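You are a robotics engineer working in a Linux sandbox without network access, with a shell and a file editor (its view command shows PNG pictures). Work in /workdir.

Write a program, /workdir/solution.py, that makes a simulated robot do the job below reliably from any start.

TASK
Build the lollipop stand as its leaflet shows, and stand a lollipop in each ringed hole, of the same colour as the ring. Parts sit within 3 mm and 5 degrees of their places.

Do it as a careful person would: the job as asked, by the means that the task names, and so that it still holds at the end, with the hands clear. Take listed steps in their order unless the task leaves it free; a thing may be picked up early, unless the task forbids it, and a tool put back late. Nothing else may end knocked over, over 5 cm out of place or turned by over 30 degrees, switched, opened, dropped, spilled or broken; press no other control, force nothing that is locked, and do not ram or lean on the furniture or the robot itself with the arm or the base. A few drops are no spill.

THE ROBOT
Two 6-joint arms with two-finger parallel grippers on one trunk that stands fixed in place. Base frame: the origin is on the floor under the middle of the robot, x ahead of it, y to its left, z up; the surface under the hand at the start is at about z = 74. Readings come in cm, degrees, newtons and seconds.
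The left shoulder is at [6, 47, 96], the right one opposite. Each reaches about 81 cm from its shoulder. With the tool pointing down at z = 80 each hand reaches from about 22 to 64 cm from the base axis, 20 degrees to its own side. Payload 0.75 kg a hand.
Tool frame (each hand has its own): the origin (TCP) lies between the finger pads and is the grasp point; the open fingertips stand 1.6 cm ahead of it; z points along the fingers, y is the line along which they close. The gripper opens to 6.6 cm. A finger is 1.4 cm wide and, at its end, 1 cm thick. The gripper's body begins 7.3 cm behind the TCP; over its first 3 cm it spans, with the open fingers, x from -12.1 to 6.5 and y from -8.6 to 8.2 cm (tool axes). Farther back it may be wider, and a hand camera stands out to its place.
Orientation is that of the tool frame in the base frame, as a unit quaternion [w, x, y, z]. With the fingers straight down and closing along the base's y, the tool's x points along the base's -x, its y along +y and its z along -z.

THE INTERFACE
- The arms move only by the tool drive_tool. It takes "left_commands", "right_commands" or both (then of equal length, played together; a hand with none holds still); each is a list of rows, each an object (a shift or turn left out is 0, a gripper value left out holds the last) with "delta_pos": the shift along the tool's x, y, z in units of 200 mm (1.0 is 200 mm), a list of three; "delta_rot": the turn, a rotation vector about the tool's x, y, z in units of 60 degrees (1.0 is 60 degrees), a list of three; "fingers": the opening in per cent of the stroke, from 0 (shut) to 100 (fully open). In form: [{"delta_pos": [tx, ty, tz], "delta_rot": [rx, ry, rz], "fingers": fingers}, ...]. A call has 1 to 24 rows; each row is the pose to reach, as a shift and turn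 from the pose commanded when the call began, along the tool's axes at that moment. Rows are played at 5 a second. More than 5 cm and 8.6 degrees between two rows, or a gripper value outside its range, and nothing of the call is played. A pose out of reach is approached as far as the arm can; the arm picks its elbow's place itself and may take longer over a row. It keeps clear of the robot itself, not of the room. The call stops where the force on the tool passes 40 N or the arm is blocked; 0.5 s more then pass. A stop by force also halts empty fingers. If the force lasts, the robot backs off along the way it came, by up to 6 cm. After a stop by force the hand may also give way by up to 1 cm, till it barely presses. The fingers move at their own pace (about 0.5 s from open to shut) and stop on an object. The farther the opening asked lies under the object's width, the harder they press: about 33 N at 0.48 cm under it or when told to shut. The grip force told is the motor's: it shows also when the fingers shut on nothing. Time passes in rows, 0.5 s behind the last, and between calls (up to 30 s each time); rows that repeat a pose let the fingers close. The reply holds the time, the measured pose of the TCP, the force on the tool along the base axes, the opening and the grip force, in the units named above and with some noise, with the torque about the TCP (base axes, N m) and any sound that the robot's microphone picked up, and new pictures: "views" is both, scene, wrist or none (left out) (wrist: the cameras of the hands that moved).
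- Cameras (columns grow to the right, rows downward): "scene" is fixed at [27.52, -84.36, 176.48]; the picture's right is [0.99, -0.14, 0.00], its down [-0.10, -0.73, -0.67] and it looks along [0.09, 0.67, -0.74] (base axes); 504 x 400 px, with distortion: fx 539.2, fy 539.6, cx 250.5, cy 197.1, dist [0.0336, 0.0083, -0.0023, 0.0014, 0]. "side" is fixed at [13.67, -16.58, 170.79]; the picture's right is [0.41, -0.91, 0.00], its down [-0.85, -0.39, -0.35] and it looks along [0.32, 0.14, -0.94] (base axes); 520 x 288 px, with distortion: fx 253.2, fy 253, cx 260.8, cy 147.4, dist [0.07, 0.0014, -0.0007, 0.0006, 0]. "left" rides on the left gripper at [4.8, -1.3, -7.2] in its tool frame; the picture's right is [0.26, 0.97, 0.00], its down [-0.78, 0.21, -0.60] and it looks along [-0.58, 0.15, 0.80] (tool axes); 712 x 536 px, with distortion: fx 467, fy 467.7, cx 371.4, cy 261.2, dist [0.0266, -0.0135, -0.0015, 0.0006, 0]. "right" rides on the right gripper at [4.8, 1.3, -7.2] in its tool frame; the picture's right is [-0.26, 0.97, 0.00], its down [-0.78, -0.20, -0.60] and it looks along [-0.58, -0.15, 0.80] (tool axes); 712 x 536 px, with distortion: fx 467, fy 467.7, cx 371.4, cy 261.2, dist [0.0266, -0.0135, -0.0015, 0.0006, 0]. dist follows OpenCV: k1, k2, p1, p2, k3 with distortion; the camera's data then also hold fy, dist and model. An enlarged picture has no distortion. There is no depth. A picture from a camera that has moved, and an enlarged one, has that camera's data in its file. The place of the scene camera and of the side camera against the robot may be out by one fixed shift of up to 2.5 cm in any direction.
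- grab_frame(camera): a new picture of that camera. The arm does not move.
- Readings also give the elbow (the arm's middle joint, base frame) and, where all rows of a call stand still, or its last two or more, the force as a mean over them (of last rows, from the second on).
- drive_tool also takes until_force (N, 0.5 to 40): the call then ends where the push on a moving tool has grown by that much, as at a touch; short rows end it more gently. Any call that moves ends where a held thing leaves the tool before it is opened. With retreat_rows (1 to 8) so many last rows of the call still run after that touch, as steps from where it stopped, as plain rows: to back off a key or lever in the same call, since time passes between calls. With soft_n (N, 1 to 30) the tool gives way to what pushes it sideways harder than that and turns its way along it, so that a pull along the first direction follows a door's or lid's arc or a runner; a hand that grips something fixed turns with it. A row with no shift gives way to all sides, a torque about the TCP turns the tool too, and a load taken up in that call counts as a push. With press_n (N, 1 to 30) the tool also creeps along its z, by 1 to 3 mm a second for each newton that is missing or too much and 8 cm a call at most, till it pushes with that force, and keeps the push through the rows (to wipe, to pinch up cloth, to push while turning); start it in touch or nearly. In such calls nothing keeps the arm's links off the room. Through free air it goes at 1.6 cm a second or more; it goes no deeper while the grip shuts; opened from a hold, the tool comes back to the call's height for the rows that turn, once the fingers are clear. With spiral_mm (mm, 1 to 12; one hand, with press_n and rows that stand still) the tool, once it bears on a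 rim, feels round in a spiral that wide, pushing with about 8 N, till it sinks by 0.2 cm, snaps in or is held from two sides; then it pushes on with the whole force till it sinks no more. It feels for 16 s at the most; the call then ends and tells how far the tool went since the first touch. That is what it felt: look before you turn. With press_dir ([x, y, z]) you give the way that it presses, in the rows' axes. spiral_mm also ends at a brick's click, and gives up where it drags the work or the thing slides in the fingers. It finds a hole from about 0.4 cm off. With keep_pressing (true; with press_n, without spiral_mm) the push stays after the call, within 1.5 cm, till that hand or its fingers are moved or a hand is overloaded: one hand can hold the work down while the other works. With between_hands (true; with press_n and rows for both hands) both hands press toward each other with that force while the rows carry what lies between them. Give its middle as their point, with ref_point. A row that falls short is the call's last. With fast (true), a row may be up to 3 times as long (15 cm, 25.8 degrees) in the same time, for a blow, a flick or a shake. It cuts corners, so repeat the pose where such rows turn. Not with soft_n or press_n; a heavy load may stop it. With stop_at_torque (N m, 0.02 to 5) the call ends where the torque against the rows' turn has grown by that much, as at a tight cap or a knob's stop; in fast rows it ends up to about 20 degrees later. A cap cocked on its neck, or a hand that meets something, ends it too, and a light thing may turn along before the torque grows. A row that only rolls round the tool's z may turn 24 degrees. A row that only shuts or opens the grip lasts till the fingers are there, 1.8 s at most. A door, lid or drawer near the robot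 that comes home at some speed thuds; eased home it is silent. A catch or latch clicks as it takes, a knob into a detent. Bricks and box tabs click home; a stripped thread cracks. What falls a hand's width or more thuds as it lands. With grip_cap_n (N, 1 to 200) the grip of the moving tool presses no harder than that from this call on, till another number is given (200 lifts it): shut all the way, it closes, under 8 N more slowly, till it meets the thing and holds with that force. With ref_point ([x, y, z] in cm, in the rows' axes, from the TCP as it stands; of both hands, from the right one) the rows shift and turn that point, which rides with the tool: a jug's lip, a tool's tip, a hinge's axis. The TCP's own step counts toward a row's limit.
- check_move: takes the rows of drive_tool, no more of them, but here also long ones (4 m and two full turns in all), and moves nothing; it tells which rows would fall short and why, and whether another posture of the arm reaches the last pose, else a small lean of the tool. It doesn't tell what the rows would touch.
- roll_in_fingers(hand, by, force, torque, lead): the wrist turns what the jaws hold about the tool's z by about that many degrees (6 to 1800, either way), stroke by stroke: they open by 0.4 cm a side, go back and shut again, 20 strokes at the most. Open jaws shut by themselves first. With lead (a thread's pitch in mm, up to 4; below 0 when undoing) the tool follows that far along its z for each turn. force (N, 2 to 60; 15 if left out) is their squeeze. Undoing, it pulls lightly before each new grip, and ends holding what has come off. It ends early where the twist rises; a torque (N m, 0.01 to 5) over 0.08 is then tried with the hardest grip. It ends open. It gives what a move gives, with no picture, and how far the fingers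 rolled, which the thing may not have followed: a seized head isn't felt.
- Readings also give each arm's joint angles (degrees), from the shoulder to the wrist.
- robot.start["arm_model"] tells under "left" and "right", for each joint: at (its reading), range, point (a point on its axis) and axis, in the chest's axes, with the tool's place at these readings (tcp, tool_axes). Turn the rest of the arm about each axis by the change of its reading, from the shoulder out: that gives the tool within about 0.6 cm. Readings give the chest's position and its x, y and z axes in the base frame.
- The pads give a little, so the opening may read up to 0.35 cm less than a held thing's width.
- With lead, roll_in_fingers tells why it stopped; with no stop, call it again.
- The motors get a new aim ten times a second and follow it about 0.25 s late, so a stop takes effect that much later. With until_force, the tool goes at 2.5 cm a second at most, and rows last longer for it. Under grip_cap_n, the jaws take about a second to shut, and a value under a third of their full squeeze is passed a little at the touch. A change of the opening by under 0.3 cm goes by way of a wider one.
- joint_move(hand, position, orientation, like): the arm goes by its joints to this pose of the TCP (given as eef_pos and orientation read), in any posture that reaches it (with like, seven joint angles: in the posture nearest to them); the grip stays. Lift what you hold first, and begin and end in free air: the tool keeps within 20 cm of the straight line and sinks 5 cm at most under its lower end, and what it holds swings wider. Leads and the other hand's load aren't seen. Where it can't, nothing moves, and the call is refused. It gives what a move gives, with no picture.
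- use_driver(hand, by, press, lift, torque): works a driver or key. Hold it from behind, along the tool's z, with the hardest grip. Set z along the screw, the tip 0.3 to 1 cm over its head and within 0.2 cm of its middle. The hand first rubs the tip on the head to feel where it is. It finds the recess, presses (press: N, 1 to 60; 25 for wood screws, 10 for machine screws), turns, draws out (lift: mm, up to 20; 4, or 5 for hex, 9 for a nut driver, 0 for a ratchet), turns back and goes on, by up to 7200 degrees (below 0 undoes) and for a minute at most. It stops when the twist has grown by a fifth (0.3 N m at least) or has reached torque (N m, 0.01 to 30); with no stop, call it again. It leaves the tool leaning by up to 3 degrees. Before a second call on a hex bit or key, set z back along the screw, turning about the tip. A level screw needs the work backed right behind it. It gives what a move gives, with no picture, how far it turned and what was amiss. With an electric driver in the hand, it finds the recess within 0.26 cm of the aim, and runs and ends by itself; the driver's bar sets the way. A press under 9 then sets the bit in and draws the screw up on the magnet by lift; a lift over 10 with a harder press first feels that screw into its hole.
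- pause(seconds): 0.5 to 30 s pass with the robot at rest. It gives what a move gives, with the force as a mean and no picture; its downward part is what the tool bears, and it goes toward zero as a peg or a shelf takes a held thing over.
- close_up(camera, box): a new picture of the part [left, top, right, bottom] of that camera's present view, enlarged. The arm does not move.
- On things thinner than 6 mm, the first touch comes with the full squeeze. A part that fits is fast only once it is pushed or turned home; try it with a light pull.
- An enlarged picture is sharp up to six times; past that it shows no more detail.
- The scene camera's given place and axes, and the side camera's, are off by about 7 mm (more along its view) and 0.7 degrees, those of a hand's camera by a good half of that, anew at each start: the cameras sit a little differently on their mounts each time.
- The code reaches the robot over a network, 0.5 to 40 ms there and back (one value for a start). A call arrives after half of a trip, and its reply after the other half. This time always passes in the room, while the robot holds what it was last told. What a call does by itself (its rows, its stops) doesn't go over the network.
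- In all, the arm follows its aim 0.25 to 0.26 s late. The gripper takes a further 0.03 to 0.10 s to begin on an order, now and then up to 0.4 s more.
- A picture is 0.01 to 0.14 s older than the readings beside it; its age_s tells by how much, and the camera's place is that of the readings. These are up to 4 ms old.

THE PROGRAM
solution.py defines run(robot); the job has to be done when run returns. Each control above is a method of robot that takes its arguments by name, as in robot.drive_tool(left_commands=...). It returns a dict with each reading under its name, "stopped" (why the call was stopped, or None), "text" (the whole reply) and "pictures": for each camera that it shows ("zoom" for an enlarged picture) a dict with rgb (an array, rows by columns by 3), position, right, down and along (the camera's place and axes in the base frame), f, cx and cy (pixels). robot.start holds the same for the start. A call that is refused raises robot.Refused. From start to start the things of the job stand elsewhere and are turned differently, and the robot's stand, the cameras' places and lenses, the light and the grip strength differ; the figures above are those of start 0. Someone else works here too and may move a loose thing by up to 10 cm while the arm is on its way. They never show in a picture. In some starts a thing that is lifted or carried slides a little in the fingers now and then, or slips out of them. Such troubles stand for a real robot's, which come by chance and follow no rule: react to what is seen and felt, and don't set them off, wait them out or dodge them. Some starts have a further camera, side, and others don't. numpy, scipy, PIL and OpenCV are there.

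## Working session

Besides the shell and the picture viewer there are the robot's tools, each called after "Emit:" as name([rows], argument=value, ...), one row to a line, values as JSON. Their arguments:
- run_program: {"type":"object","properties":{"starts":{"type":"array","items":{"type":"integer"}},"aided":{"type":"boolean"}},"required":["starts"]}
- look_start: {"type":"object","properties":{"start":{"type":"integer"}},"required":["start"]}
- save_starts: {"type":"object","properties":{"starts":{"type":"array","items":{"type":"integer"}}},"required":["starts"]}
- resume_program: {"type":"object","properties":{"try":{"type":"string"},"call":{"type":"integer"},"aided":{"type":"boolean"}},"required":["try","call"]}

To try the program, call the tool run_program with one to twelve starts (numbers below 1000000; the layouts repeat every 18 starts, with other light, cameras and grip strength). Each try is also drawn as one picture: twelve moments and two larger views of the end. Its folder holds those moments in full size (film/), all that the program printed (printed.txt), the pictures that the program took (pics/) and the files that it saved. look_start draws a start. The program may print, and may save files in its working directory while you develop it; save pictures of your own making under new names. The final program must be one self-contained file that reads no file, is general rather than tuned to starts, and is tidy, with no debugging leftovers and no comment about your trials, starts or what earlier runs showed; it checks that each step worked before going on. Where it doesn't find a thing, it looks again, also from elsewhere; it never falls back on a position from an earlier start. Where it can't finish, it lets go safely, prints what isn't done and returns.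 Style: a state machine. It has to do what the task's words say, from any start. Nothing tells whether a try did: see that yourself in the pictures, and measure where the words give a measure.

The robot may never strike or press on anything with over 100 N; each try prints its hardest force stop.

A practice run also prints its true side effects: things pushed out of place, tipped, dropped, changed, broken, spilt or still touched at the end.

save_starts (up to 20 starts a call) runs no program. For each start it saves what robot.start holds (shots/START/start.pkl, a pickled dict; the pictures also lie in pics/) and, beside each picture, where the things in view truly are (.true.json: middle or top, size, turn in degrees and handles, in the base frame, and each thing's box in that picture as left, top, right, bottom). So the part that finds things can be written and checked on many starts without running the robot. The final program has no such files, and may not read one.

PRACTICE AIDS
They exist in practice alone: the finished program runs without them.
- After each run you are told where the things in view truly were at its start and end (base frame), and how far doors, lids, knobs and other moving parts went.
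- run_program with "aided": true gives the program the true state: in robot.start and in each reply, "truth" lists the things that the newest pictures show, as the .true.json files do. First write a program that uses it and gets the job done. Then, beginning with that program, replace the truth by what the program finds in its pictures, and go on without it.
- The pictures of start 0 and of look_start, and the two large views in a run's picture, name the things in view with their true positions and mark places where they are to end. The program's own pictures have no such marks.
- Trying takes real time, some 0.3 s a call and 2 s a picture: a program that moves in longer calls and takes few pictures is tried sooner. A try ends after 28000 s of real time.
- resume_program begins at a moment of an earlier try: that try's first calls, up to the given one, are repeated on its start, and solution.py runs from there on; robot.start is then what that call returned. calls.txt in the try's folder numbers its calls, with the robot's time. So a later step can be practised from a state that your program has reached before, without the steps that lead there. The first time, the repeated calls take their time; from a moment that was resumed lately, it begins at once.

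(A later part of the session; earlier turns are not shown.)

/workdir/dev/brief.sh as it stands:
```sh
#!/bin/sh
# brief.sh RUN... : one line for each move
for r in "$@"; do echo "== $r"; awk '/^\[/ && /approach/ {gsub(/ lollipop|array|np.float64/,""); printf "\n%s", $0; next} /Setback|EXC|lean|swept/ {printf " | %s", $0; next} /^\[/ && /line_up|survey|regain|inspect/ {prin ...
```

Emit:
run_program(starts=[299,300,301,302,303,304,305,306,307,308])

```text
start 299: the program ran to its end; ended at 2556 s after 1011 calls; force stops 0; side effects: lo green on the floor; picture: runs/071_start299/film.png
truly, at the start (base frame, cm): stand post middle [47.8, -25.3, 79.5], turned -92.0 degrees; stand post middle [47.6, -32.3, 79.5], turned -92.0 degrees; stand shelf middle [35.4, -14.2, 74.9], turned -92.0 degrees; lollipop sign middle [57.0, -29.0, 80.7], turned -92.0 degrees; purple lollipop middle [45.2, 28.1, 74.9], turned -78.0 degrees; blue lollipop middle [68.9, 21.0, 74.9], turned 73.0 degrees; pink lollipop middle [33.2, 9.0, 74.9], turned -178.0 degrees; red lollipop middle [58.2, -12.2, 74.9], turned -47.0 degrees; yellow lollipop middle [36.5, 21.3, 74.9], turned 72.0 degrees; green lollipop middle [31.7, 23.5, 74.9], turned -110.0 degrees; orange lollipop middle [58.0, -5.2, 74.9], turned 103.0 degrees; brown lollipop middle [43.4, 9.7, 78.8], turned -129.0 degrees; stand base middle [46.8, -8.5, 75.3], turned -90.0 degrees; lollipop holder middle [46.8, 13.0, 75.0], turned -90.0 degrees; parts holder middle [52.2, -28.9, 75.0], turned -92.0 degrees; green toffee middle [38.5, -47.5, 75.2], turned -89.0 degrees
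truly, at the end (base frame, cm): stand post middle [50.3, -17.1, 80.1], turned 142.0 degrees; stand post middle [50.3, 0.1, 80.1], turned -132.0 degrees; stand shelf middle [50.2, -8.5, 84.5], turned -90.0 degrees; lollipop sign middle [52.1, -8.4, 90.1], turned -90.0 degrees; purple lollipop middle [49.1, -3.2, 88.4], turned -29.0 degrees; blue lollipop middle [49.3, -8.8, 88.4], turned 89.0 degrees; pink lollipop middle [49.5, -13.8, 88.4], turned 32.0 degrees; red lollipop middle [43.2, -0.8, 79.2], turned 91.0 degrees; yellow lollipop middle [42.9, -6.0, 79.2], turned 61.0 degrees; green lollipop middle [-41.0, 48.3, 0.9], turned -81.0 degrees; orange lollipop middle [43.0, -15.8, 79.2], turned 117.0 degrees; purple toffee middle [37.0, -53.0, 75.2], turned 172.0 degrees; green toffee middle [38.5, -47.5, 75.2], turned -89.0 degrees; green toffee middle [37.1, -58.1, 75.2], turned 77.0 degrees; green toffee middle [44.5, -53.7, 75.2], turned -96.0 degrees; purple toffee middle [46.4, -49.0, 75.2], turned -11.0 degrees
Setback: the tip of the purple lollipop is not to be seen.
Setback: no part that is next in turn can be reached.
Setback: no part that is next in turn can be reached.
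Setback: no part that is next in turn can be reached.
Setback: no part that is next in turn can be reached.
Setback: no part that is next in turn can be reached.
Setback: no part that is next in turn can be reached.
Setback: no part that is next in turn can be reached.
Setback: no part that is next in turn can be reached.
Setback: no part that is next in turn can be reached.
Setback: no part that is next in turn can be reached.
Setback: no part that is next in turn can be reached.
Setback: no part that is next in turn can be reached.
Setback: no part that is next in turn can be reached.
Setback: no part that is next in turn can be reached.
Setback: no part that is next in turn can be reached.
Not in place: green lollipop.

start 300: the program ran to its end; ended at 860 s after 358 calls; force stops 0; side effects: none; picture: runs/071_start300/film.png
truly, at the start (base frame, cm): stand post middle [41.1, -16.9, 79.5], turned -123.0 degrees; stand post middle [37.3, -22.8, 79.5], turned -123.0 degrees; stand shelf middle [31.6, 0.0, 74.9], turned -94.0 degrees; lollipop sign middle [47.0, -24.8, 80.7], turned -123.0 degrees; purple lollipop middle [31.5, 21.5, 74.9], turned -142.0 degrees; blue lollipop middle [57.0, 33.0, 74.9], turned -50.0 degrees; pink lollipop middle [34.6, 31.4, 74.9], turned -77.0 degrees; red lollipop middle [42.4, 33.1, 74.9], turned 72.0 degrees; yellow lollipop middle [69.1, 29.3, 74.9], turned 118.0 degrees; green lollipop middle [57.7, -1.5, 74.9], turned -142.0 degrees; orange lollipop middle [31.0, 15.4, 74.9], turned -138.0 degrees; stand base middle [46.8, 1.5, 75.3], turned -90.0 degrees; folded orange t-shirt middle [47.0, 49.5, 77.1], turned -89.0 degrees; brown lollipop middle [43.4, 19.7, 78.8], turned -129.0 degrees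; folded orange t-shirt middle [47.3, 49.9, 75.0], turned -91.0 degrees; lollipop holder middle [46.8, 23.0, 75.0], turned -90.0 degrees
truly, at the end (base frame, cm): stand post middle [50.3, 10.1, 80.1], turned -78.0 degrees; stand post middle [50.3, -7.1, 80.1], turned -59.0 degrees; stand shelf middle [50.2, 1.5, 84.5], turned -90.0 degrees; lollipop sign middle [51.5, 1.6, 90.1], turned -90.0 degrees; purple lollipop middle [49.1, 6.5, 88.4], turned 85.0 degrees; blue lollipop middle [49.3, 1.2, 88.4], turned 87.0 degrees; pink lollipop middle [49.6, -3.8, 88.4], turned 78.0 degrees; red lollipop middle [43.3, 9.0, 79.2], turned 72.0 degrees; yellow lollipop middle [43.3, 3.9, 79.2], turned 61.0 degrees; green lollipop middle [42.9, -0.9, 79.2], turned 90.0 degrees; orange lollipop middle [42.9, -5.8, 79.2], turned 69.0 degrees; folded orange t-shirt middle [47.0, 49.5, 77.1], turned -89.0 degrees; green toffee middle [38.5, -53.1, 75.2], turned -106.0 degrees; green toffee middle [37.1, -48.1, 75.2], turned 77.0 degrees; purple toffee middle [36.5, -57.7, 75.2], turned 168.0 degrees; purple toffee middle [37.0, -43.0, 75.2], turned 172.0 degrees
The stand is built and filled.

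start 301: the program ran to its end; ended at 929 s after 373 calls; force stops 0; side effects: none; picture: runs/071_start301/film.png
truly, at the start (base frame, cm): stand post middle [33.6, -30.5, 79.5], turned -70.0 degrees; stand post middle [36.0, -37.1, 79.5], turned -70.0 degrees; stand shelf middle [35.3, -4.7, 74.9], turned -94.0 degrees; lollipop sign middle [43.5, -30.7, 80.7], turned -70.0 degrees; purple lollipop middle [60.1, 7.2, 75.3], turned -59.0 degrees; blue lollipop middle [36.5, 23.0, 74.9], turned 81.0 degrees; pink lollipop middle [30.9, 13.3, 74.9], turned -12.0 degrees; red lollipop middle [46.6, 24.4, 74.9], turned -19.0 degrees; yellow lollipop middle [64.4, 17.5, 74.9], turned 104.0 degrees; green lollipop middle [63.5, 26.7, 74.9], turned 164.0 degrees; orange lollipop middle [30.6, 24.2, 74.9], turned 40.0 degrees; brown lollipop middle [43.4, 9.7, 78.8], turned -129.0 degrees; lollipop holder middle [46.8, 13.0, 75.0], turned -90.0 degrees; stand base middle [46.8, -8.5, 75.3], turned -90.0 degrees; folded orange t-shirt middle [47.0, 39.5, 77.1], turned -89.0 degrees; folded orange t-shirt middle [47.3, 39.9, 75.0], turned -91.0 degrees
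truly, at the end (base frame, cm): stand post middle [50.3, -17.1, 80.1], turned -21.0 degrees; stand post middle [50.3, 0.1, 80.1], turned 49.0 degrees; stand shelf middle [50.3, -8.5, 84.5], turned -90.0 degrees; lollipop sign middle [51.6, -8.5, 90.1], turned -90.0 degrees; purple lollipop middle [49.8, -3.4, 88.4], turned 88.0 degrees; blue lollipop middle [49.7, -8.7, 88.4], turned 83.0 degrees; pink lollipop middle [49.8, -13.6, 88.4], turned 89.0 degrees; red lollipop middle [43.2, -0.9, 79.2], turned 72.0 degrees; yellow lollipop middle [42.9, -5.9, 79.2], turned 59.0 degrees; green lollipop middle [43.2, -11.0, 79.2], turned 82.0 degrees; orange lollipop middle [43.1, -16.0, 79.2], turned 50.0 degrees; purple toffee middle [37.0, -53.0, 75.2], turned 172.0 degrees; green toffee middle [37.1, -58.1, 75.2], turned 77.0 degrees; folded orange t-shirt middle [47.9, 40.1, 77.1], turned -86.0 degrees; green toffee middle [44.5, -53.7, 75.2], turned -96.0 degrees; purple toffee middle [46.4, -49.0, 75.2], turned -11.0 degrees
The stand is built and filled.

start 302: the program ran to its end; ended at 891 s after 361 calls; force stops 0; side effects: none; picture: runs/071_start302/film.png
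truly, at the start (base frame, cm): stand post middle [40.3, -27.0, 79.5], turned -109.0 degrees; stand post middle [37.9, -33.6, 79.5], turned -109.0 degrees; stand shelf middle [30.3, -9.5, 74.9], turned -90.0 degrees; lollipop sign middle [47.8, -33.3, 80.7], turned -109.0 degrees; purple lollipop middle [46.8, 20.4, 74.9], turned 113.0 degrees; blue lollipop middle [37.1, -3.1, 74.9], turned -24.0 degrees; pink lollipop middle [58.6, 0.1, 74.9], turned -175.0 degrees; red lollipop middle [71.6, 18.6, 74.9], turned -158.0 degrees; yellow lollipop middle [42.9, 24.1, 74.9], turned -92.0 degrees; green lollipop middle [30.7, 9.8, 74.9], turned 178.0 degrees; orange lollipop middle [58.4, -4.6, 74.9], turned 71.0 degrees; brown lollipop middle [43.4, 9.7, 78.8], turned -129.0 degrees; stand base middle [46.8, -8.5, 75.3], turned -90.0 degrees; parts holder middle [43.4, -31.7, 75.0], turned -109.0 degrees; lollipop holder middle [46.8, 13.0, 75.0], turned -90.0 degrees; green toffee middle [38.5, -47.5, 75.2], turned -89.0 degrees
truly, at the end (base frame, cm): stand post middle [50.3, 0.1, 80.1], turned -46.0 degrees; stand post middle [50.3, -17.1, 80.1], turned 82.0 degrees; stand shelf middle [50.3, -8.4, 84.5], turned -90.0 degrees; lollipop sign middle [51.9, -8.3, 90.1], turned -90.0 degrees; purple lollipop middle [49.2, -3.2, 88.4], turned 127.0 degrees; blue lollipop middle [49.1, -8.5, 88.4], turned 86.0 degrees; pink lollipop middle [49.8, -13.4, 88.4], turned 69.0 degrees; red lollipop middle [43.2, -0.8, 79.2], turned 75.0 degrees; yellow lollipop middle [42.9, -5.9, 79.2], turned 58.0 degrees; green lollipop middle [43.0, -10.9, 79.2], turned 79.0 degrees; orange lollipop middle [43.3, -16.1, 79.2], turned 67.0 degrees; purple toffee middle [37.0, -53.0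, 75.2], turned 172.0 degrees; green toffee middle [38.5, -47.5, 75.2], turned -89.0 degrees; green toffee middle [37.1, -58.1, 75.2], turned 77.0 degrees; green toffee middle [44.5, -53.7, 75.2], turned -96.0 degrees; purple toffee middle [46.4, -49.0, 75.2], turned -11.0 degrees
The stand is built and filled.

start 303: the program ran to its end; ended at 764 s after 315 calls; force stops 0; side effects: none; picture: runs/071_start303/film.png
truly, at the start (base frame, cm): stand post middle [43.8, -29.1, 79.5], turned -82.0 degrees; stand post middle [44.8, -36.1, 79.5], turned -82.0 degrees; stand shelf middle [34.1, -18.8, 74.9], turned 77.0 degrees; lollipop sign middle [53.5, -31.3, 80.7], turned -82.0 degrees; purple lollipop middle [52.9, 22.9, 74.9], turned 115.0 degrees; blue lollipop middle [33.2, 0.9, 74.9], turned -27.0 degrees; pink lollipop middle [34.8, 22.6, 74.9], turned -105.0 degrees; red lollipop middle [41.3, 23.3, 74.9], turned 76.0 degrees; yellow lollipop middle [58.3, -12.0, 74.9], turned 144.0 degrees; green lollipop middle [65.3, 17.8, 74.9], turned 142.0 degrees; orange lollipop middle [30.7, 20.6, 74.9], turned -93.0 degrees; brown lollipop middle [43.4, 9.7, 78.8], turned -129.0 degrees; lollipop holder middle [46.8, 13.0, 75.0], turned -90.0 degrees; stand base middle [46.8, -8.5, 75.3], turned -90.0 degrees; parts holder middle [48.8, -32.0, 75.0], turned -82.0 degrees
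truly, at the end (base frame, cm): stand post middle [50.3, 0.1, 80.1], turned -3.0 degrees; stand post middle [50.3, -17.1, 80.1], turned 168.0 degrees; stand shelf middle [50.3, -8.5, 84.5], turned -90.0 degrees; lollipop sign middle [51.6, -8.6, 90.1], turned -90.0 degrees; purple lollipop middle [49.5, -3.5, 88.4], turned 81.0 degrees; blue lollipop middle [49.3, -8.8, 88.4], turned 89.0 degrees; pink lollipop middle [49.6, -13.9, 88.4], turned 91.0 degrees; red lollipop middle [43.2, -1.1, 79.2], turned 82.0 degrees; yellow lollipop middle [43.2, -5.9, 79.2], turned 82.0 degrees; green lollipop middle [43.3, -11.0, 79.2], turned 59.0 degrees; orange lollipop middle [43.1, -15.9, 79.2], turned 52.0 degrees; purple toffee middle [37.0, -53.0, 75.2], turned 172.0 degrees; green toffee middle [38.5, -47.5, 75.2], turned -89.0 degrees; green toffee middle [37.1, -58.1, 75.2], turned 77.0 degrees; green toffee middle [44.5, -53.7, 75.2], turned -96.0 degrees; purple toffee middle [46.4, -49.0, 75.2], turned -11.0 degrees
The stand is built and filled.

start 304: the program ran to its end; ended at 1276 s after 532 calls; force stops 0; side effects: none; picture: runs/071_start304/film.png
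truly, at the start (base frame, cm): stand post middle [42.8, -26.9, 79.5], turned -98.0 degrees; stand post middle [41.9, -33.9, 79.5], turned -98.0 degrees; stand shelf middle [32.8, -11.0, 74.9], turned -96.0 degrees; lollipop sign middle [51.5, -31.7, 80.7], turned -98.0 degrees; purple lollipop middle [59.2, -6.9, 75.0], turned -90.0 degrees; blue lollipop middle [31.3, 21.2, 74.9], turned -45.0 degrees; pink lollipop middle [45.3, 24.4, 74.9], turned -160.0 degrees; red lollipop middle [31.4, 7.2, 74.9], turned -33.0 degrees; yellow lollipop middle [52.6, 24.2, 74.9], turned -146.0 degrees; green lollipop middle [58.7, -16.2, 74.9], turned 162.0 degrees; orange lollipop middle [66.0, 22.7, 74.9], turned -142.0 degrees; brown lollipop middle [43.4, 9.7, 78.8], turned -129.0 degrees; lollipop holder middle [46.8, 13.0, 75.0], turned -90.0 degrees; folded orange t-shirt middle [47.0, 39.5, 77.1], turned -89.0 degrees; folded orange t-shirt middle [47.3, 39.9, 75.0], turned -91.0 degrees; stand base middle [46.8, -8.5, 75.3], turned -90.0 degrees
truly, at the end (base frame, cm): stand post middle [50.3, -17.1, 80.1], turned 122.0 degrees; stand post middle [50.3, 0.1, 80.1], turned -16.0 degrees; stand shelf middle [50.3, -8.5, 84.5], turned -90.0 degrees; lollipop sign middle [51.6, -8.6, 90.1], turned -90.0 degrees; purple lollipop middle [49.2, -3.8, 88.4], turned 86.0 degrees; blue lollipop middle [49.4, -8.5, 88.4], turned 71.0 degrees; pink lollipop middle [49.1, -13.5, 88.4], turned 56.0 degrees; red lollipop middle [43.3, -1.0, 79.2], turned 107.0 degrees; yellow lollipop middle [42.9, -5.8, 79.2], turned 72.0 degrees; green lollipop middle [42.9, -11.1, 79.2], turned 108.0 degrees; orange lollipop middle [43.0, -16.2, 79.2], turned 98.0 degrees; purple toffee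 middle [37.0, -53.0, 75.2], turned 172.0 degrees; green toffee middle [38.5, -47.5, 75.2], turned -89.0 degrees; green toffee middle [37.1, -58.1, 75.2], turned 77.0 degrees; green toffee middle [44.5, -53.7, 75.2], turned -96.0 degrees; folded orange t-shirt middle [47.0, 39.5, 77.1], turned -89.0 degrees
Setback: the right arm stopped (stopped in row 8 (right hand): the held thing left the tool; the commanded pose is now the measured one).
Setback: the right arm stopped (stopped in row 5 (right hand): the held thing left the tool; the commanded pose is now the measured one).
Setback: something holds up the left hand.
Setback: the tip of the orange lollipop is not to be seen.
Setback: the tip of the orange lollipop is not to be seen.
Setback: something holds up the left hand.
Setback: the tip of the orange lollipop is not to be seen.
Setback: the tip of the orange lollipop is not to be seen.
Setback: the tip of the yellow lollipop is not to be seen.
The stand is built and filled.

start 305: the program ran to its end; ended at 1011 s after 409 calls; force stops 0; side effects: none; picture: runs/071_start305/film.png
truly, at the start (base frame, cm): stand post middle [45.3, -26.0, 79.5], turned -91.0 degrees; stand post middle [45.2, -33.0, 79.5], turned -91.0 degrees; stand shelf middle [32.3, -9.8, 74.9], turned -97.0 degrees; lollipop sign middle [54.5, -29.6, 80.7], turned -91.0 degrees; purple lollipop middle [68.1, 22.9, 74.9], turned 35.0 degrees; blue lollipop middle [43.1, 23.4, 74.9], turned -116.0 degrees; pink lollipop middle [57.0, -7.3, 74.9], turned 158.0 degrees; red lollipop middle [43.4, 24.9, 75.2], turned -160.0 degrees; yellow lollipop middle [34.1, 24.5, 74.9], turned -107.0 degrees; green lollipop middle [57.2, -13.0, 74.9], turned -39.0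 degrees; orange lollipop middle [54.3, 8.4, 74.9], turned 165.0 degrees; brown lollipop middle [38.0, 8.8, 78.8], turned -129.0 degrees; lollipop holder middle [41.4, 12.0, 75.0], turned -90.0 degrees; stand base middle [46.8, -8.5, 75.3], turned -90.0 degrees; folded orange t-shirt middle [47.0, 39.5, 77.1], turned -89.0 degrees; folded orange t-shirt middle [47.3, 39.9, 75.0], turned -91.0 degrees
truly, at the end (base frame, cm): stand post middle [50.3, -17.1, 80.1], turned 159.0 degrees; stand post middle [50.3, 0.1, 80.1], turned -151.0 degrees; stand shelf middle [50.3, -8.5, 84.5], turned -90.0 degrees; lollipop sign middle [52.0, -8.6, 90.1], turned -90.0 degrees; purple lollipop middle [49.4, -3.2, 88.4], turned 82.0 degrees; blue lollipop middle [49.2, -8.6, 88.4], turned 88.0 degrees; pink lollipop middle [49.7, -13.7, 88.4], turned 88.0 degrees; red lollipop middle [43.2, -1.0, 79.2], turned 114.0 degrees; yellow lollipop middle [43.3, -5.9, 79.2], turned 68.0 degrees; green lollipop middle [43.2, -11.0, 79.2], turned 90.0 degrees; orange lollipop middle [43.1, -16.0, 79.2], turned 157.0 degrees; purple toffee middle [37.0, -53.0, 75.2], turned 172.0 degrees; green toffee middle [38.5, -47.5, 75.2], turned -89.0 degrees; green toffee middle [37.1, -58.1, 75.2], turned 77.0 degrees; green toffee middle [44.5, -53.7, 75.2], turned -96.0 degrees; purple toffee middle [46.4, -49.0, 75.2], turned -11.0 degrees
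Setback: the red lollipop has slipped out of the fingers.
The stand is built and filled.

start 306: the program ran to its end; ended at 770 s after 310 calls; force stops 0; side effects: none; picture: runs/071_start306/film.png
truly, at the start (base frame, cm): stand post middle [49.1, -21.3, 79.5], turned -83.0 degrees; stand post middle [49.9, -28.3, 79.5], turned -83.0 degrees; stand shelf middle [37.3, -27.2, 74.9], turned -76.0 degrees; lollipop sign middle [58.7, -23.7, 80.7], turned -83.0 degrees; purple lollipop middle [50.0, 28.0, 74.9], turned -96.0 degrees; blue lollipop middle [36.4, 24.6, 74.9], turned -91.0 degrees; pink lollipop middle [66.7, 29.2, 74.9], turned -139.0 degrees; red lollipop middle [37.8, 27.6, 74.9], turned 121.0 degrees; yellow lollipop middle [66.1, 21.8, 74.9], turned -108.0 degrees; green lollipop middle [54.9, 34.6, 74.9], turned -76.0 degrees; orange lollipop middle [31.9, 11.4, 74.9], turned 176.0 degrees; brown lollipop middle [43.4, 14.7, 78.8], turned -129.0 degrees; stand base middle [46.8, -3.5, 75.3], turned -90.0 degrees; lollipop holder middle [46.8, 18.0, 75.0], turned -90.0 degrees; folded orange t-shirt middle [47.0, 44.5, 77.1], turned -89.0 degrees; folded orange t-shirt middle [47.3, 44.9, 75.0], turned -91.0 degrees
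truly, at the end (base frame, cm): stand post middle [50.3, -12.1, 80.1], turned -52.0 degrees; stand post middle [50.3, 5.1, 80.1], turned -125.0 degrees; stand shelf middle [50.3, -3.4, 84.5], turned -90.0 degrees; lollipop sign middle [51.5, -3.4, 90.1], turned -90.0 degrees; purple lollipop middle [49.2, 1.4, 88.4], turned 93.0 degrees; blue lollipop middle [49.2, -3.2, 88.4], turned 87.0 degrees; pink lollipop middle [49.2, -8.6, 88.4], turned 67.0 degrees; red lollipop middle [43.2, 3.9, 79.2], turned 85.0 degrees; yellow lollipop middle [42.9, -1.1, 79.2], turned 66.0 degrees; green lollipop middle [43.3, -6.2, 79.2], turned -49.0 degrees; orange lollipop middle [43.3, -10.9, 79.2], turned 85.0 degrees; green toffee middle [37.1, -53.1, 75.2], turned 77.0 degrees; purple toffee middle [37.0, -48.0, 75.2], turned 172.0 degrees; folded orange t-shirt middle [47.0, 44.7, 77.1], turned -88.0 degrees; green toffee middle [38.5, -58.1, 75.2], turned -106.0 degrees; green toffee middle [44.5, -48.7, 75.2], turned -96.0 degrees
The stand is built and filled.

start 307: the program ran to its end; ended at 796 s after 326 calls; force stops 0; side effects: none; picture: runs/071_start307/film.png
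truly, at the start (base frame, cm): stand post middle [36.7, -20.5, 79.5], turned -76.0 degrees; stand post middle [38.4, -27.3, 79.5], turned -76.0 degrees; stand shelf middle [35.2, -0.7, 74.9], turned -89.0 degrees; lollipop sign middle [46.5, -21.7, 80.7], turned -76.0 degrees; purple lollipop middle [57.9, -11.2, 74.9], turned -27.0 degrees; blue lollipop middle [38.0, 32.1, 74.9], turned -123.0 degrees; pink lollipop middle [49.8, 33.7, 74.9], turned -108.0 degrees; red lollipop middle [64.0, 30.8, 74.9], turned -22.0 degrees; yellow lollipop middle [55.3, 13.6, 74.9], turned 75.0 degrees; green lollipop middle [32.4, 14.5, 74.9], turned -135.0 degrees; orange lollipop middle [32.8, 22.9, 76.0], turned -88.0 degrees; parts holder middle [41.9, -22.8, 75.0], turned -76.0 degrees; stand base middle [46.8, 1.5, 75.3], turned -90.0 degrees; brown lollipop middle [43.4, 19.7, 78.8], turned -129.0 degrees; green toffee middle [38.5, -37.5, 75.2], turned -89.0 degrees; purple toffee middle [46.4, -39.0, 75.2], turned -11.0 degrees
truly, at the end (base frame, cm): stand post middle [50.3, 10.1, 80.1], turned 47.0 degrees; stand post middle [50.3, -7.1, 80.1], turned -33.0 degrees; stand shelf middle [50.3, 1.5, 84.5], turned -90.0 degrees; lollipop sign middle [52.0, 1.4, 90.1], turned -90.0 degrees; purple lollipop middle [49.8, 6.4, 88.4], turned 103.0 degrees; blue lollipop middle [49.2, 1.3, 88.4], turned 95.0 degrees; pink lollipop middle [49.8, -3.5, 88.4], turned 98.0 degrees; red lollipop middle [43.2, 8.9, 79.2], turned -18.0 degrees; yellow lollipop middle [43.3, 3.9, 79.2], turned 86.0 degrees; green lollipop middle [43.3, -1.0, 79.2], turned 98.0 degrees; orange lollipop middle [43.2, -6.2, 79.2], turned -118.0 degrees; green toffee middle [37.1, -48.1, 75.2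], turned 77.0 degrees; green toffee middle [38.5, -53.1, 75.2], turned -106.0 degrees; folded orange t-shirt middle [47.0, 49.5, 77.1], turned -89.0 degrees; purple toffee middle [37.0, -43.0, 75.2], turned 172.0 degrees; purple toffee middle [44.9, -48.9, 75.2], turned 134.0 degrees
The stand is built and filled.

start 308: the program ran to its end; ended at 885 s after 356 calls; force stops 0; side effects: none; picture: runs/071_start308/film.png
truly, at the start (base frame, cm): stand post middle [48.7, -29.6, 79.5], turned -94.0 degrees; stand post middle [48.1, -36.5, 79.5], turned -94.0 degrees; stand shelf middle [34.3, -15.3, 74.9], turned 89.0 degrees; lollipop sign middle [57.6, -33.8, 80.7], turned -94.0 degrees; purple lollipop middle [28.7, 18.9, 74.7], turned 70.0 degrees; blue lollipop middle [46.6, 23.1, 74.9], turned -115.0 degrees; pink lollipop middle [60.7, 13.5, 74.9], turned 175.0 degrees; red lollipop middle [65.6, 23.5, 74.9], turned 12.0 degrees; yellow lollipop middle [33.5, 24.5, 74.9], turned 87.0 degrees; green lollipop middle [59.5, -2.8, 74.9], turned -148.0 degrees; orange lollipop middle [30.8, 5.9, 74.9], turned 178.0 degrees; stand base middle [46.8, -8.5, 75.3], turned -90.0 degrees; brown lollipop middle [43.4, 9.7, 78.8], turned -129.0 degrees; lollipop holder middle [46.8, 13.0, 75.0], turned -90.0 degrees; parts holder middle [52.9, -33.4, 75.0], turned -94.0 degrees; folded orange t-shirt middle [47.0, 39.5, 77.1], turned -89.0 degrees
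truly, at the end (base frame, cm): stand post middle [50.3, -17.1, 80.1], turned -66.0 degrees; stand post middle [50.3, 0.1, 80.1], turned -11.0 degrees; stand shelf middle [50.4, -8.5, 84.5], turned -90.0 degrees; lollipop sign middle [52.1, -8.4, 90.1], turned -90.0 degrees; purple lollipop middle [49.5, -3.3, 88.4], turned 78.0 degrees; blue lollipop middle [49.8, -8.2, 88.4], turned 71.0 degrees; pink lollipop middle [49.9, -13.4, 88.4], turned 123.0 degrees; red lollipop middle [43.0, -0.8, 79.2], turned 92.0 degrees; yellow lollipop middle [43.1, -6.2, 79.2], turned 57.0 degrees; green lollipop middle [43.1, -11.0, 79.2], turned 63.0 degrees; orange lollipop middle [43.0, -15.9, 79.2], turned 47.0 degrees; purple toffee middle [37.0, -53.0, 75.2], turned 172.0 degrees; green toffee middle [38.5, -47.5, 75.2], turned -89.0 degrees; green toffee middle [37.1, -58.1, 75.2], turned 77.0 degrees; folded orange t-shirt middle [47.0, 39.5, 77.1], turned -89.0 degrees; green toffee middle [44.5, -53.7, 75.2], turned -96.0 degrees
The stand is built and filled.
```

```bash
cd /workdir; cat dev/rawnear.py; ls runs/071_start299/pics | grep png | wc -l; dev/brief.sh 069_start281 | head -30; sed -n 1,5p runs/071_start299/calls.txt | cut -c1-250
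```

```text
"""rawnear.py RUN x,y,z RADIUS [from,to] : crops of the raw pictures that show a point"""
from devlib import *
run,p,rad=sys.argv[1],np.array(eval(sys.argv[2]),float),float(sys.argv[3]); lo,hi=eval(sys.argv[4]) if len(sys.argv)>4 else (0,9999)
ims=[]
for f in sorted(glob.glob(f'/workdir/runs/{run}/pics/*_[lr]*.json'),key=lambda f:int(os.path.basename(f).split('_')[0])):
    n=int(os.path.basename(f).split('_')[0]); d=json.load(open(f))
    if not lo<=n<=hi: continue
    L=inv(told_pose(d))@np.r_[p,1]
    if L[2]<5 or L[2]>55: continue
    u=np.array([d['cx'],d['cy']])+d['f']*L[:2]/L[2]
    if 80<u[0]<630 and 50<u[1]<400:
        h=int(467*rad/norm(L[:3])); im=cv2.getRectSubPix(cv2.imread(f[:-4]+'png'),(2*h,int(1.5*h)),tuple(map(float,u)))
        im=cv2.resize(im,(280,210),interpolation=cv2.INTER_AREA); cv2.putText(im,os.path.basename(f)[:-5],(4,18),0,0.6,(0,255,255),2); ims.append(im)
print(len(ims)); k=max(1,math.ceil(len(ims)/20)); mont(ims[::k],'/workdir/v/m.png',5,280)
711
== 069_start281

[37 94s] approach ('blue', 'left', 9.5, ([29.56, -2.52]), 'h0')
[50 140s] approach ('orange', 'right', 8.2, ([ 34.47, -30.04]), 'h0')
[64 177s] approach ('yellow', 'left', 10.4, ([54.66, 24.9 ]), 'h3')
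[76 206s] approach ('red', 'right', 8.2, ([ 36.95, -37.54]), 'h0')
[90 242s] approach ('pink', 'left', 5.2, ([31.07, 12.02]), 'nudge[-0. 2.3 -0. ]') | swept [-0.11 2.34 0.24] F [3.2, -2.7, -1.5] survey
[115 313s] approach ('post', 'right', 0.6, 'seat', 'h0') line_up
[137 375s] approach ('post', 'right', 0.6, 'seat', 'h0') line_up
[159 427s] approach ('shelf', 'right', 1.1, 'seat', 'h0') line_up
[182 480s] approach ('sign', 'right', 0.5, 'seat', 'h0') line_up
[206 533s] approach ('pink', 'left', 3.9, 'seat', 'h0') line_up
[225 573s] approach ('blue', 'right', 0.5, 'seat', 'h0') line_up
[244 614s] approach ('purple', 'left', 5.2, 'seat', 'h1') line_up
[266 665s] approach ('orange', 'right', 0.6, 'seat', 'h0') line_up
[287 716s] approach ('green', 'left', 6.5, ([34.6 , -5.07]), 'h0')
[299 747s] approach ('green', 'right', 0.6, 'seat', 'h0') line_up
[319 791s] approach ('yellow', 'left', 0.6, 'seat', 'h0') line_up
[339 837s] approach ('red', 'right', 1.1, 'seat', 'h0') line_up inspect | lean [np.float64(4.405226155096997)]
[365 902s] approach ('sign', 'right', 0.1, ([51.56, -8.56]), 'straighten[ 0. -2. 0.]') inspect | lean [np.float64(4.405226155096997), np.float64(1.42181307398549)]

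1 3.5 s drive_tool
2 4.2 s joint_move
3 5.1 s drive_tool
4 9.1 s drive_tool
5 9.9 s joint_move
```

View /workdir/runs/071_start299/film.png

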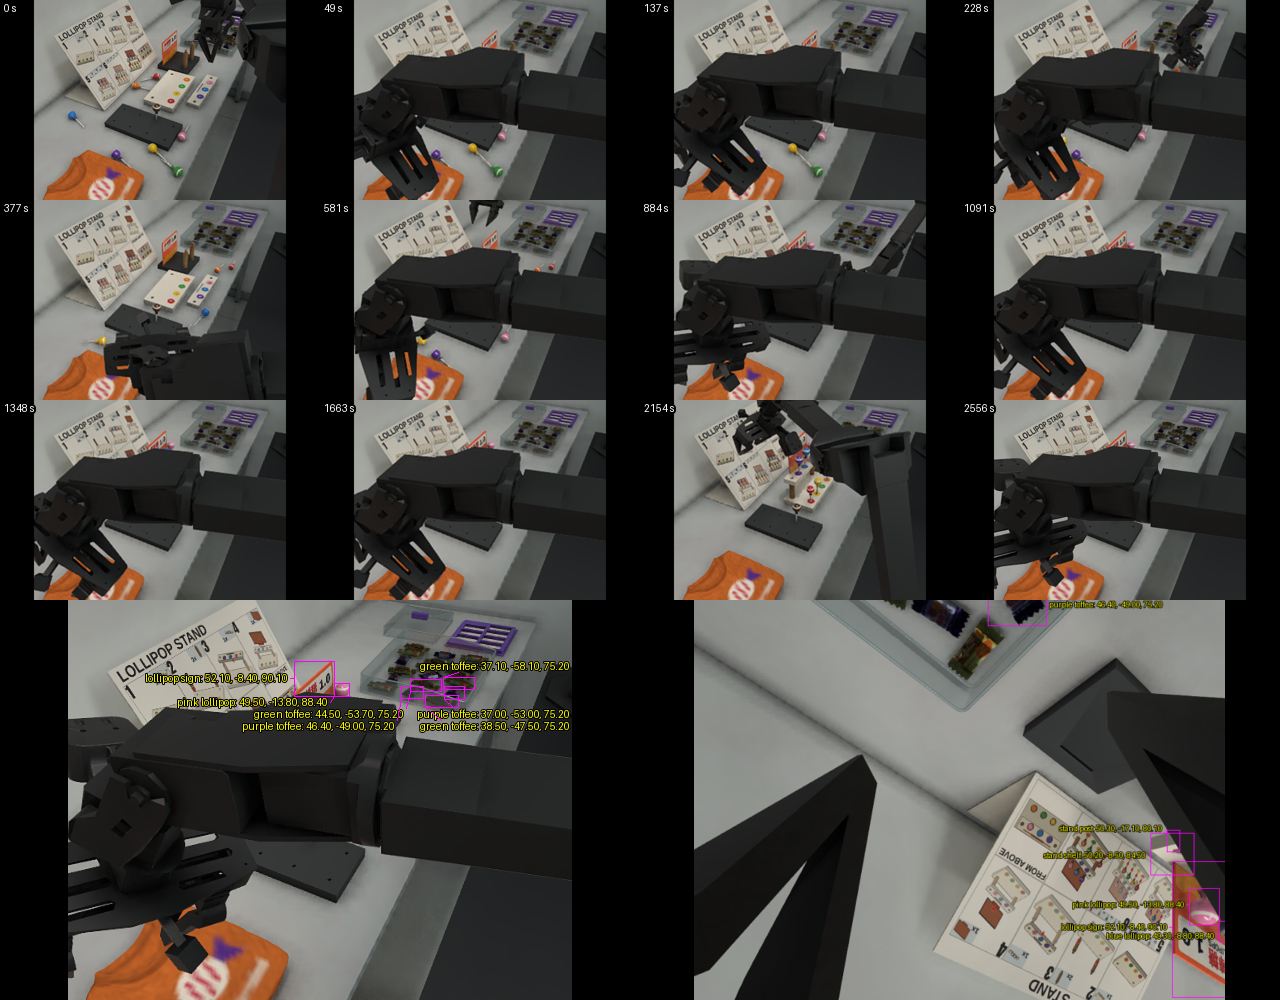

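```bash
cd /workdir/dev; rm -f ../v/m.png; python3 rawnear.py 071_start299 31.5,23,75 9 0,60; sed -n 60,100p ../runs/069_start281/log.txt | cut -c1-170 | head -5; grep -n -A16 "approach ('yellow lollipop', 'left', 10" ../runs/069_start281/log.txt | cut -c1-170; sed -n 6p ../runs/069_start281/log.txt
```

```text
5
     fit11 post turn [-0.2  0.1  0. ] move [ 0.01  0.03 -0.08] body 9/10 shoulder 30/30
[118 334s] grasp 
     miss [-0.04 -0.03 -0.09] F [-2.7, -1.6, 1.8]
     gap 1.81
     fit12 post turn [ 1.5  5.7 -0. ] move [-0.29  0.02 -0.1 ] body 4/4 shoulder 21/22
28:[64 177s] approach ('yellow lollipop', 'left', 10.4, array([54.66, 24.9 ]), 'h3')
29-     fit4 yellow lollipop turn [-0.  0. -0.] move [ 0.11  0.02 -0.03] head 26/39 stick 39/40 tip 3/6
30-     fit5 yellow lollipop turn [-0.3  0.1 -0. ] move [ 0.02 -0.03 -0.01] head 14/24 stick 35/36
31-[67 186s] grasp 
32-     miss [-0.18 -0.02 -0.04] F [0.9, 0.5, 10.3]
33-     gap 0.33
34-[70 191s] carry 
35-[72 199s] lay_down 
36-[73 201s] release 
37-[76 206s] choose 
38-[76 206s] approach ('red lollipop', 'right', 8.2, array([ 36.95, -37.54]), 'h0')
39-     fit6 red lollipop turn [0.8 0.  0. ] move [-0.03  0.03  0.07] head 34/38 stick 38/40 tip 0/6
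40-     fit7 red lollipop turn [-0.4  0.   0. ] move [-0.01  0.01  0.09] head 32/40 stick 22/23
41-[79 217s] grasp 
42-     miss [ 0.05  0.08 -0.17] F [-3.5, -3.1, 1.5]
43-     gap 2.57
44-[84 226s] carry 
    shelf [ 35.1 -14.2  75.8]; sign [ 56.5 -29.1  76.4]; post [ 47.3 -32.5  79.5]; post [ 47.5 -25.4  79.6]; pink [32.9 12.  75.4]; blue [71.7 20.  75.4]; purple [47.9 27.4 75.5]; orange [60.6 -4.7 75.5]; green [28.7 24.6 75.4]; yellow [39.1 20.3 75.3]; red [ 55.8 -14.4  75.4]; brown [43.1  9.7 81.9]
```

View /workdir/v/m.png

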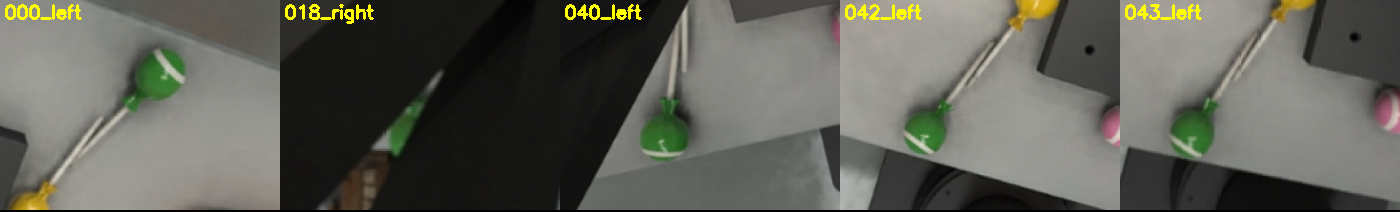

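```bash
cd /workdir/dev; rm -f ../v/m.png; python3 rawnear.py 071_start299 33,23,75 11 44,135; ls ../runs/071_start299/pics | grep png | sed -n 35,110p | tr '\n' ' '
```

```text
3
068_right.png 084_left.png 086_left.png 1000_right.png 1001_right.png 1003_left.png 1004_left.png 1005_left.png 1006_left.png 1007_left.png 1008_left.png 1009_left.png 100_right.png 1010_left.png 1012_right.png 1013_right.png 1014_right.png 1015_right.png 1017_right.png 1018_right.png 1019_right.png 101_right.png 1021_left.png 1022_left.png 1023_left.png 1024_left.png 1026_right.png 1027_right.png 1028_right.png 1029_right.png 1031_left.png 1032_left.png 1033_left.png 1034_left.png 1035_left.png 1037_right.png 1038_right.png 1039_right.png 1040_right.png 1041_right.png 1042_right.png 1043_right.png 1044_right.png 1045_right.png 1047_left.png 1048_left.png 1049_left.png 1050_left.png 1051_left.png 1052_left.png 1053_left.png 1054_left.png 1056_right.png 1057_right.png 1058_right.png 1059_right.png 1060_right.png 1061_right.png 1062_right.png 1064_left.png 1066_left.png 1067_left.png 1068_left.png 1069_left.png 1070_left.png 1072_right.png 1073_right.png 1074_right.png 1075_right.png 1076_right.png 1078_left.png 1079_left.png 1080_left.png 116_left.png 117_left.png 125_right.png 
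```

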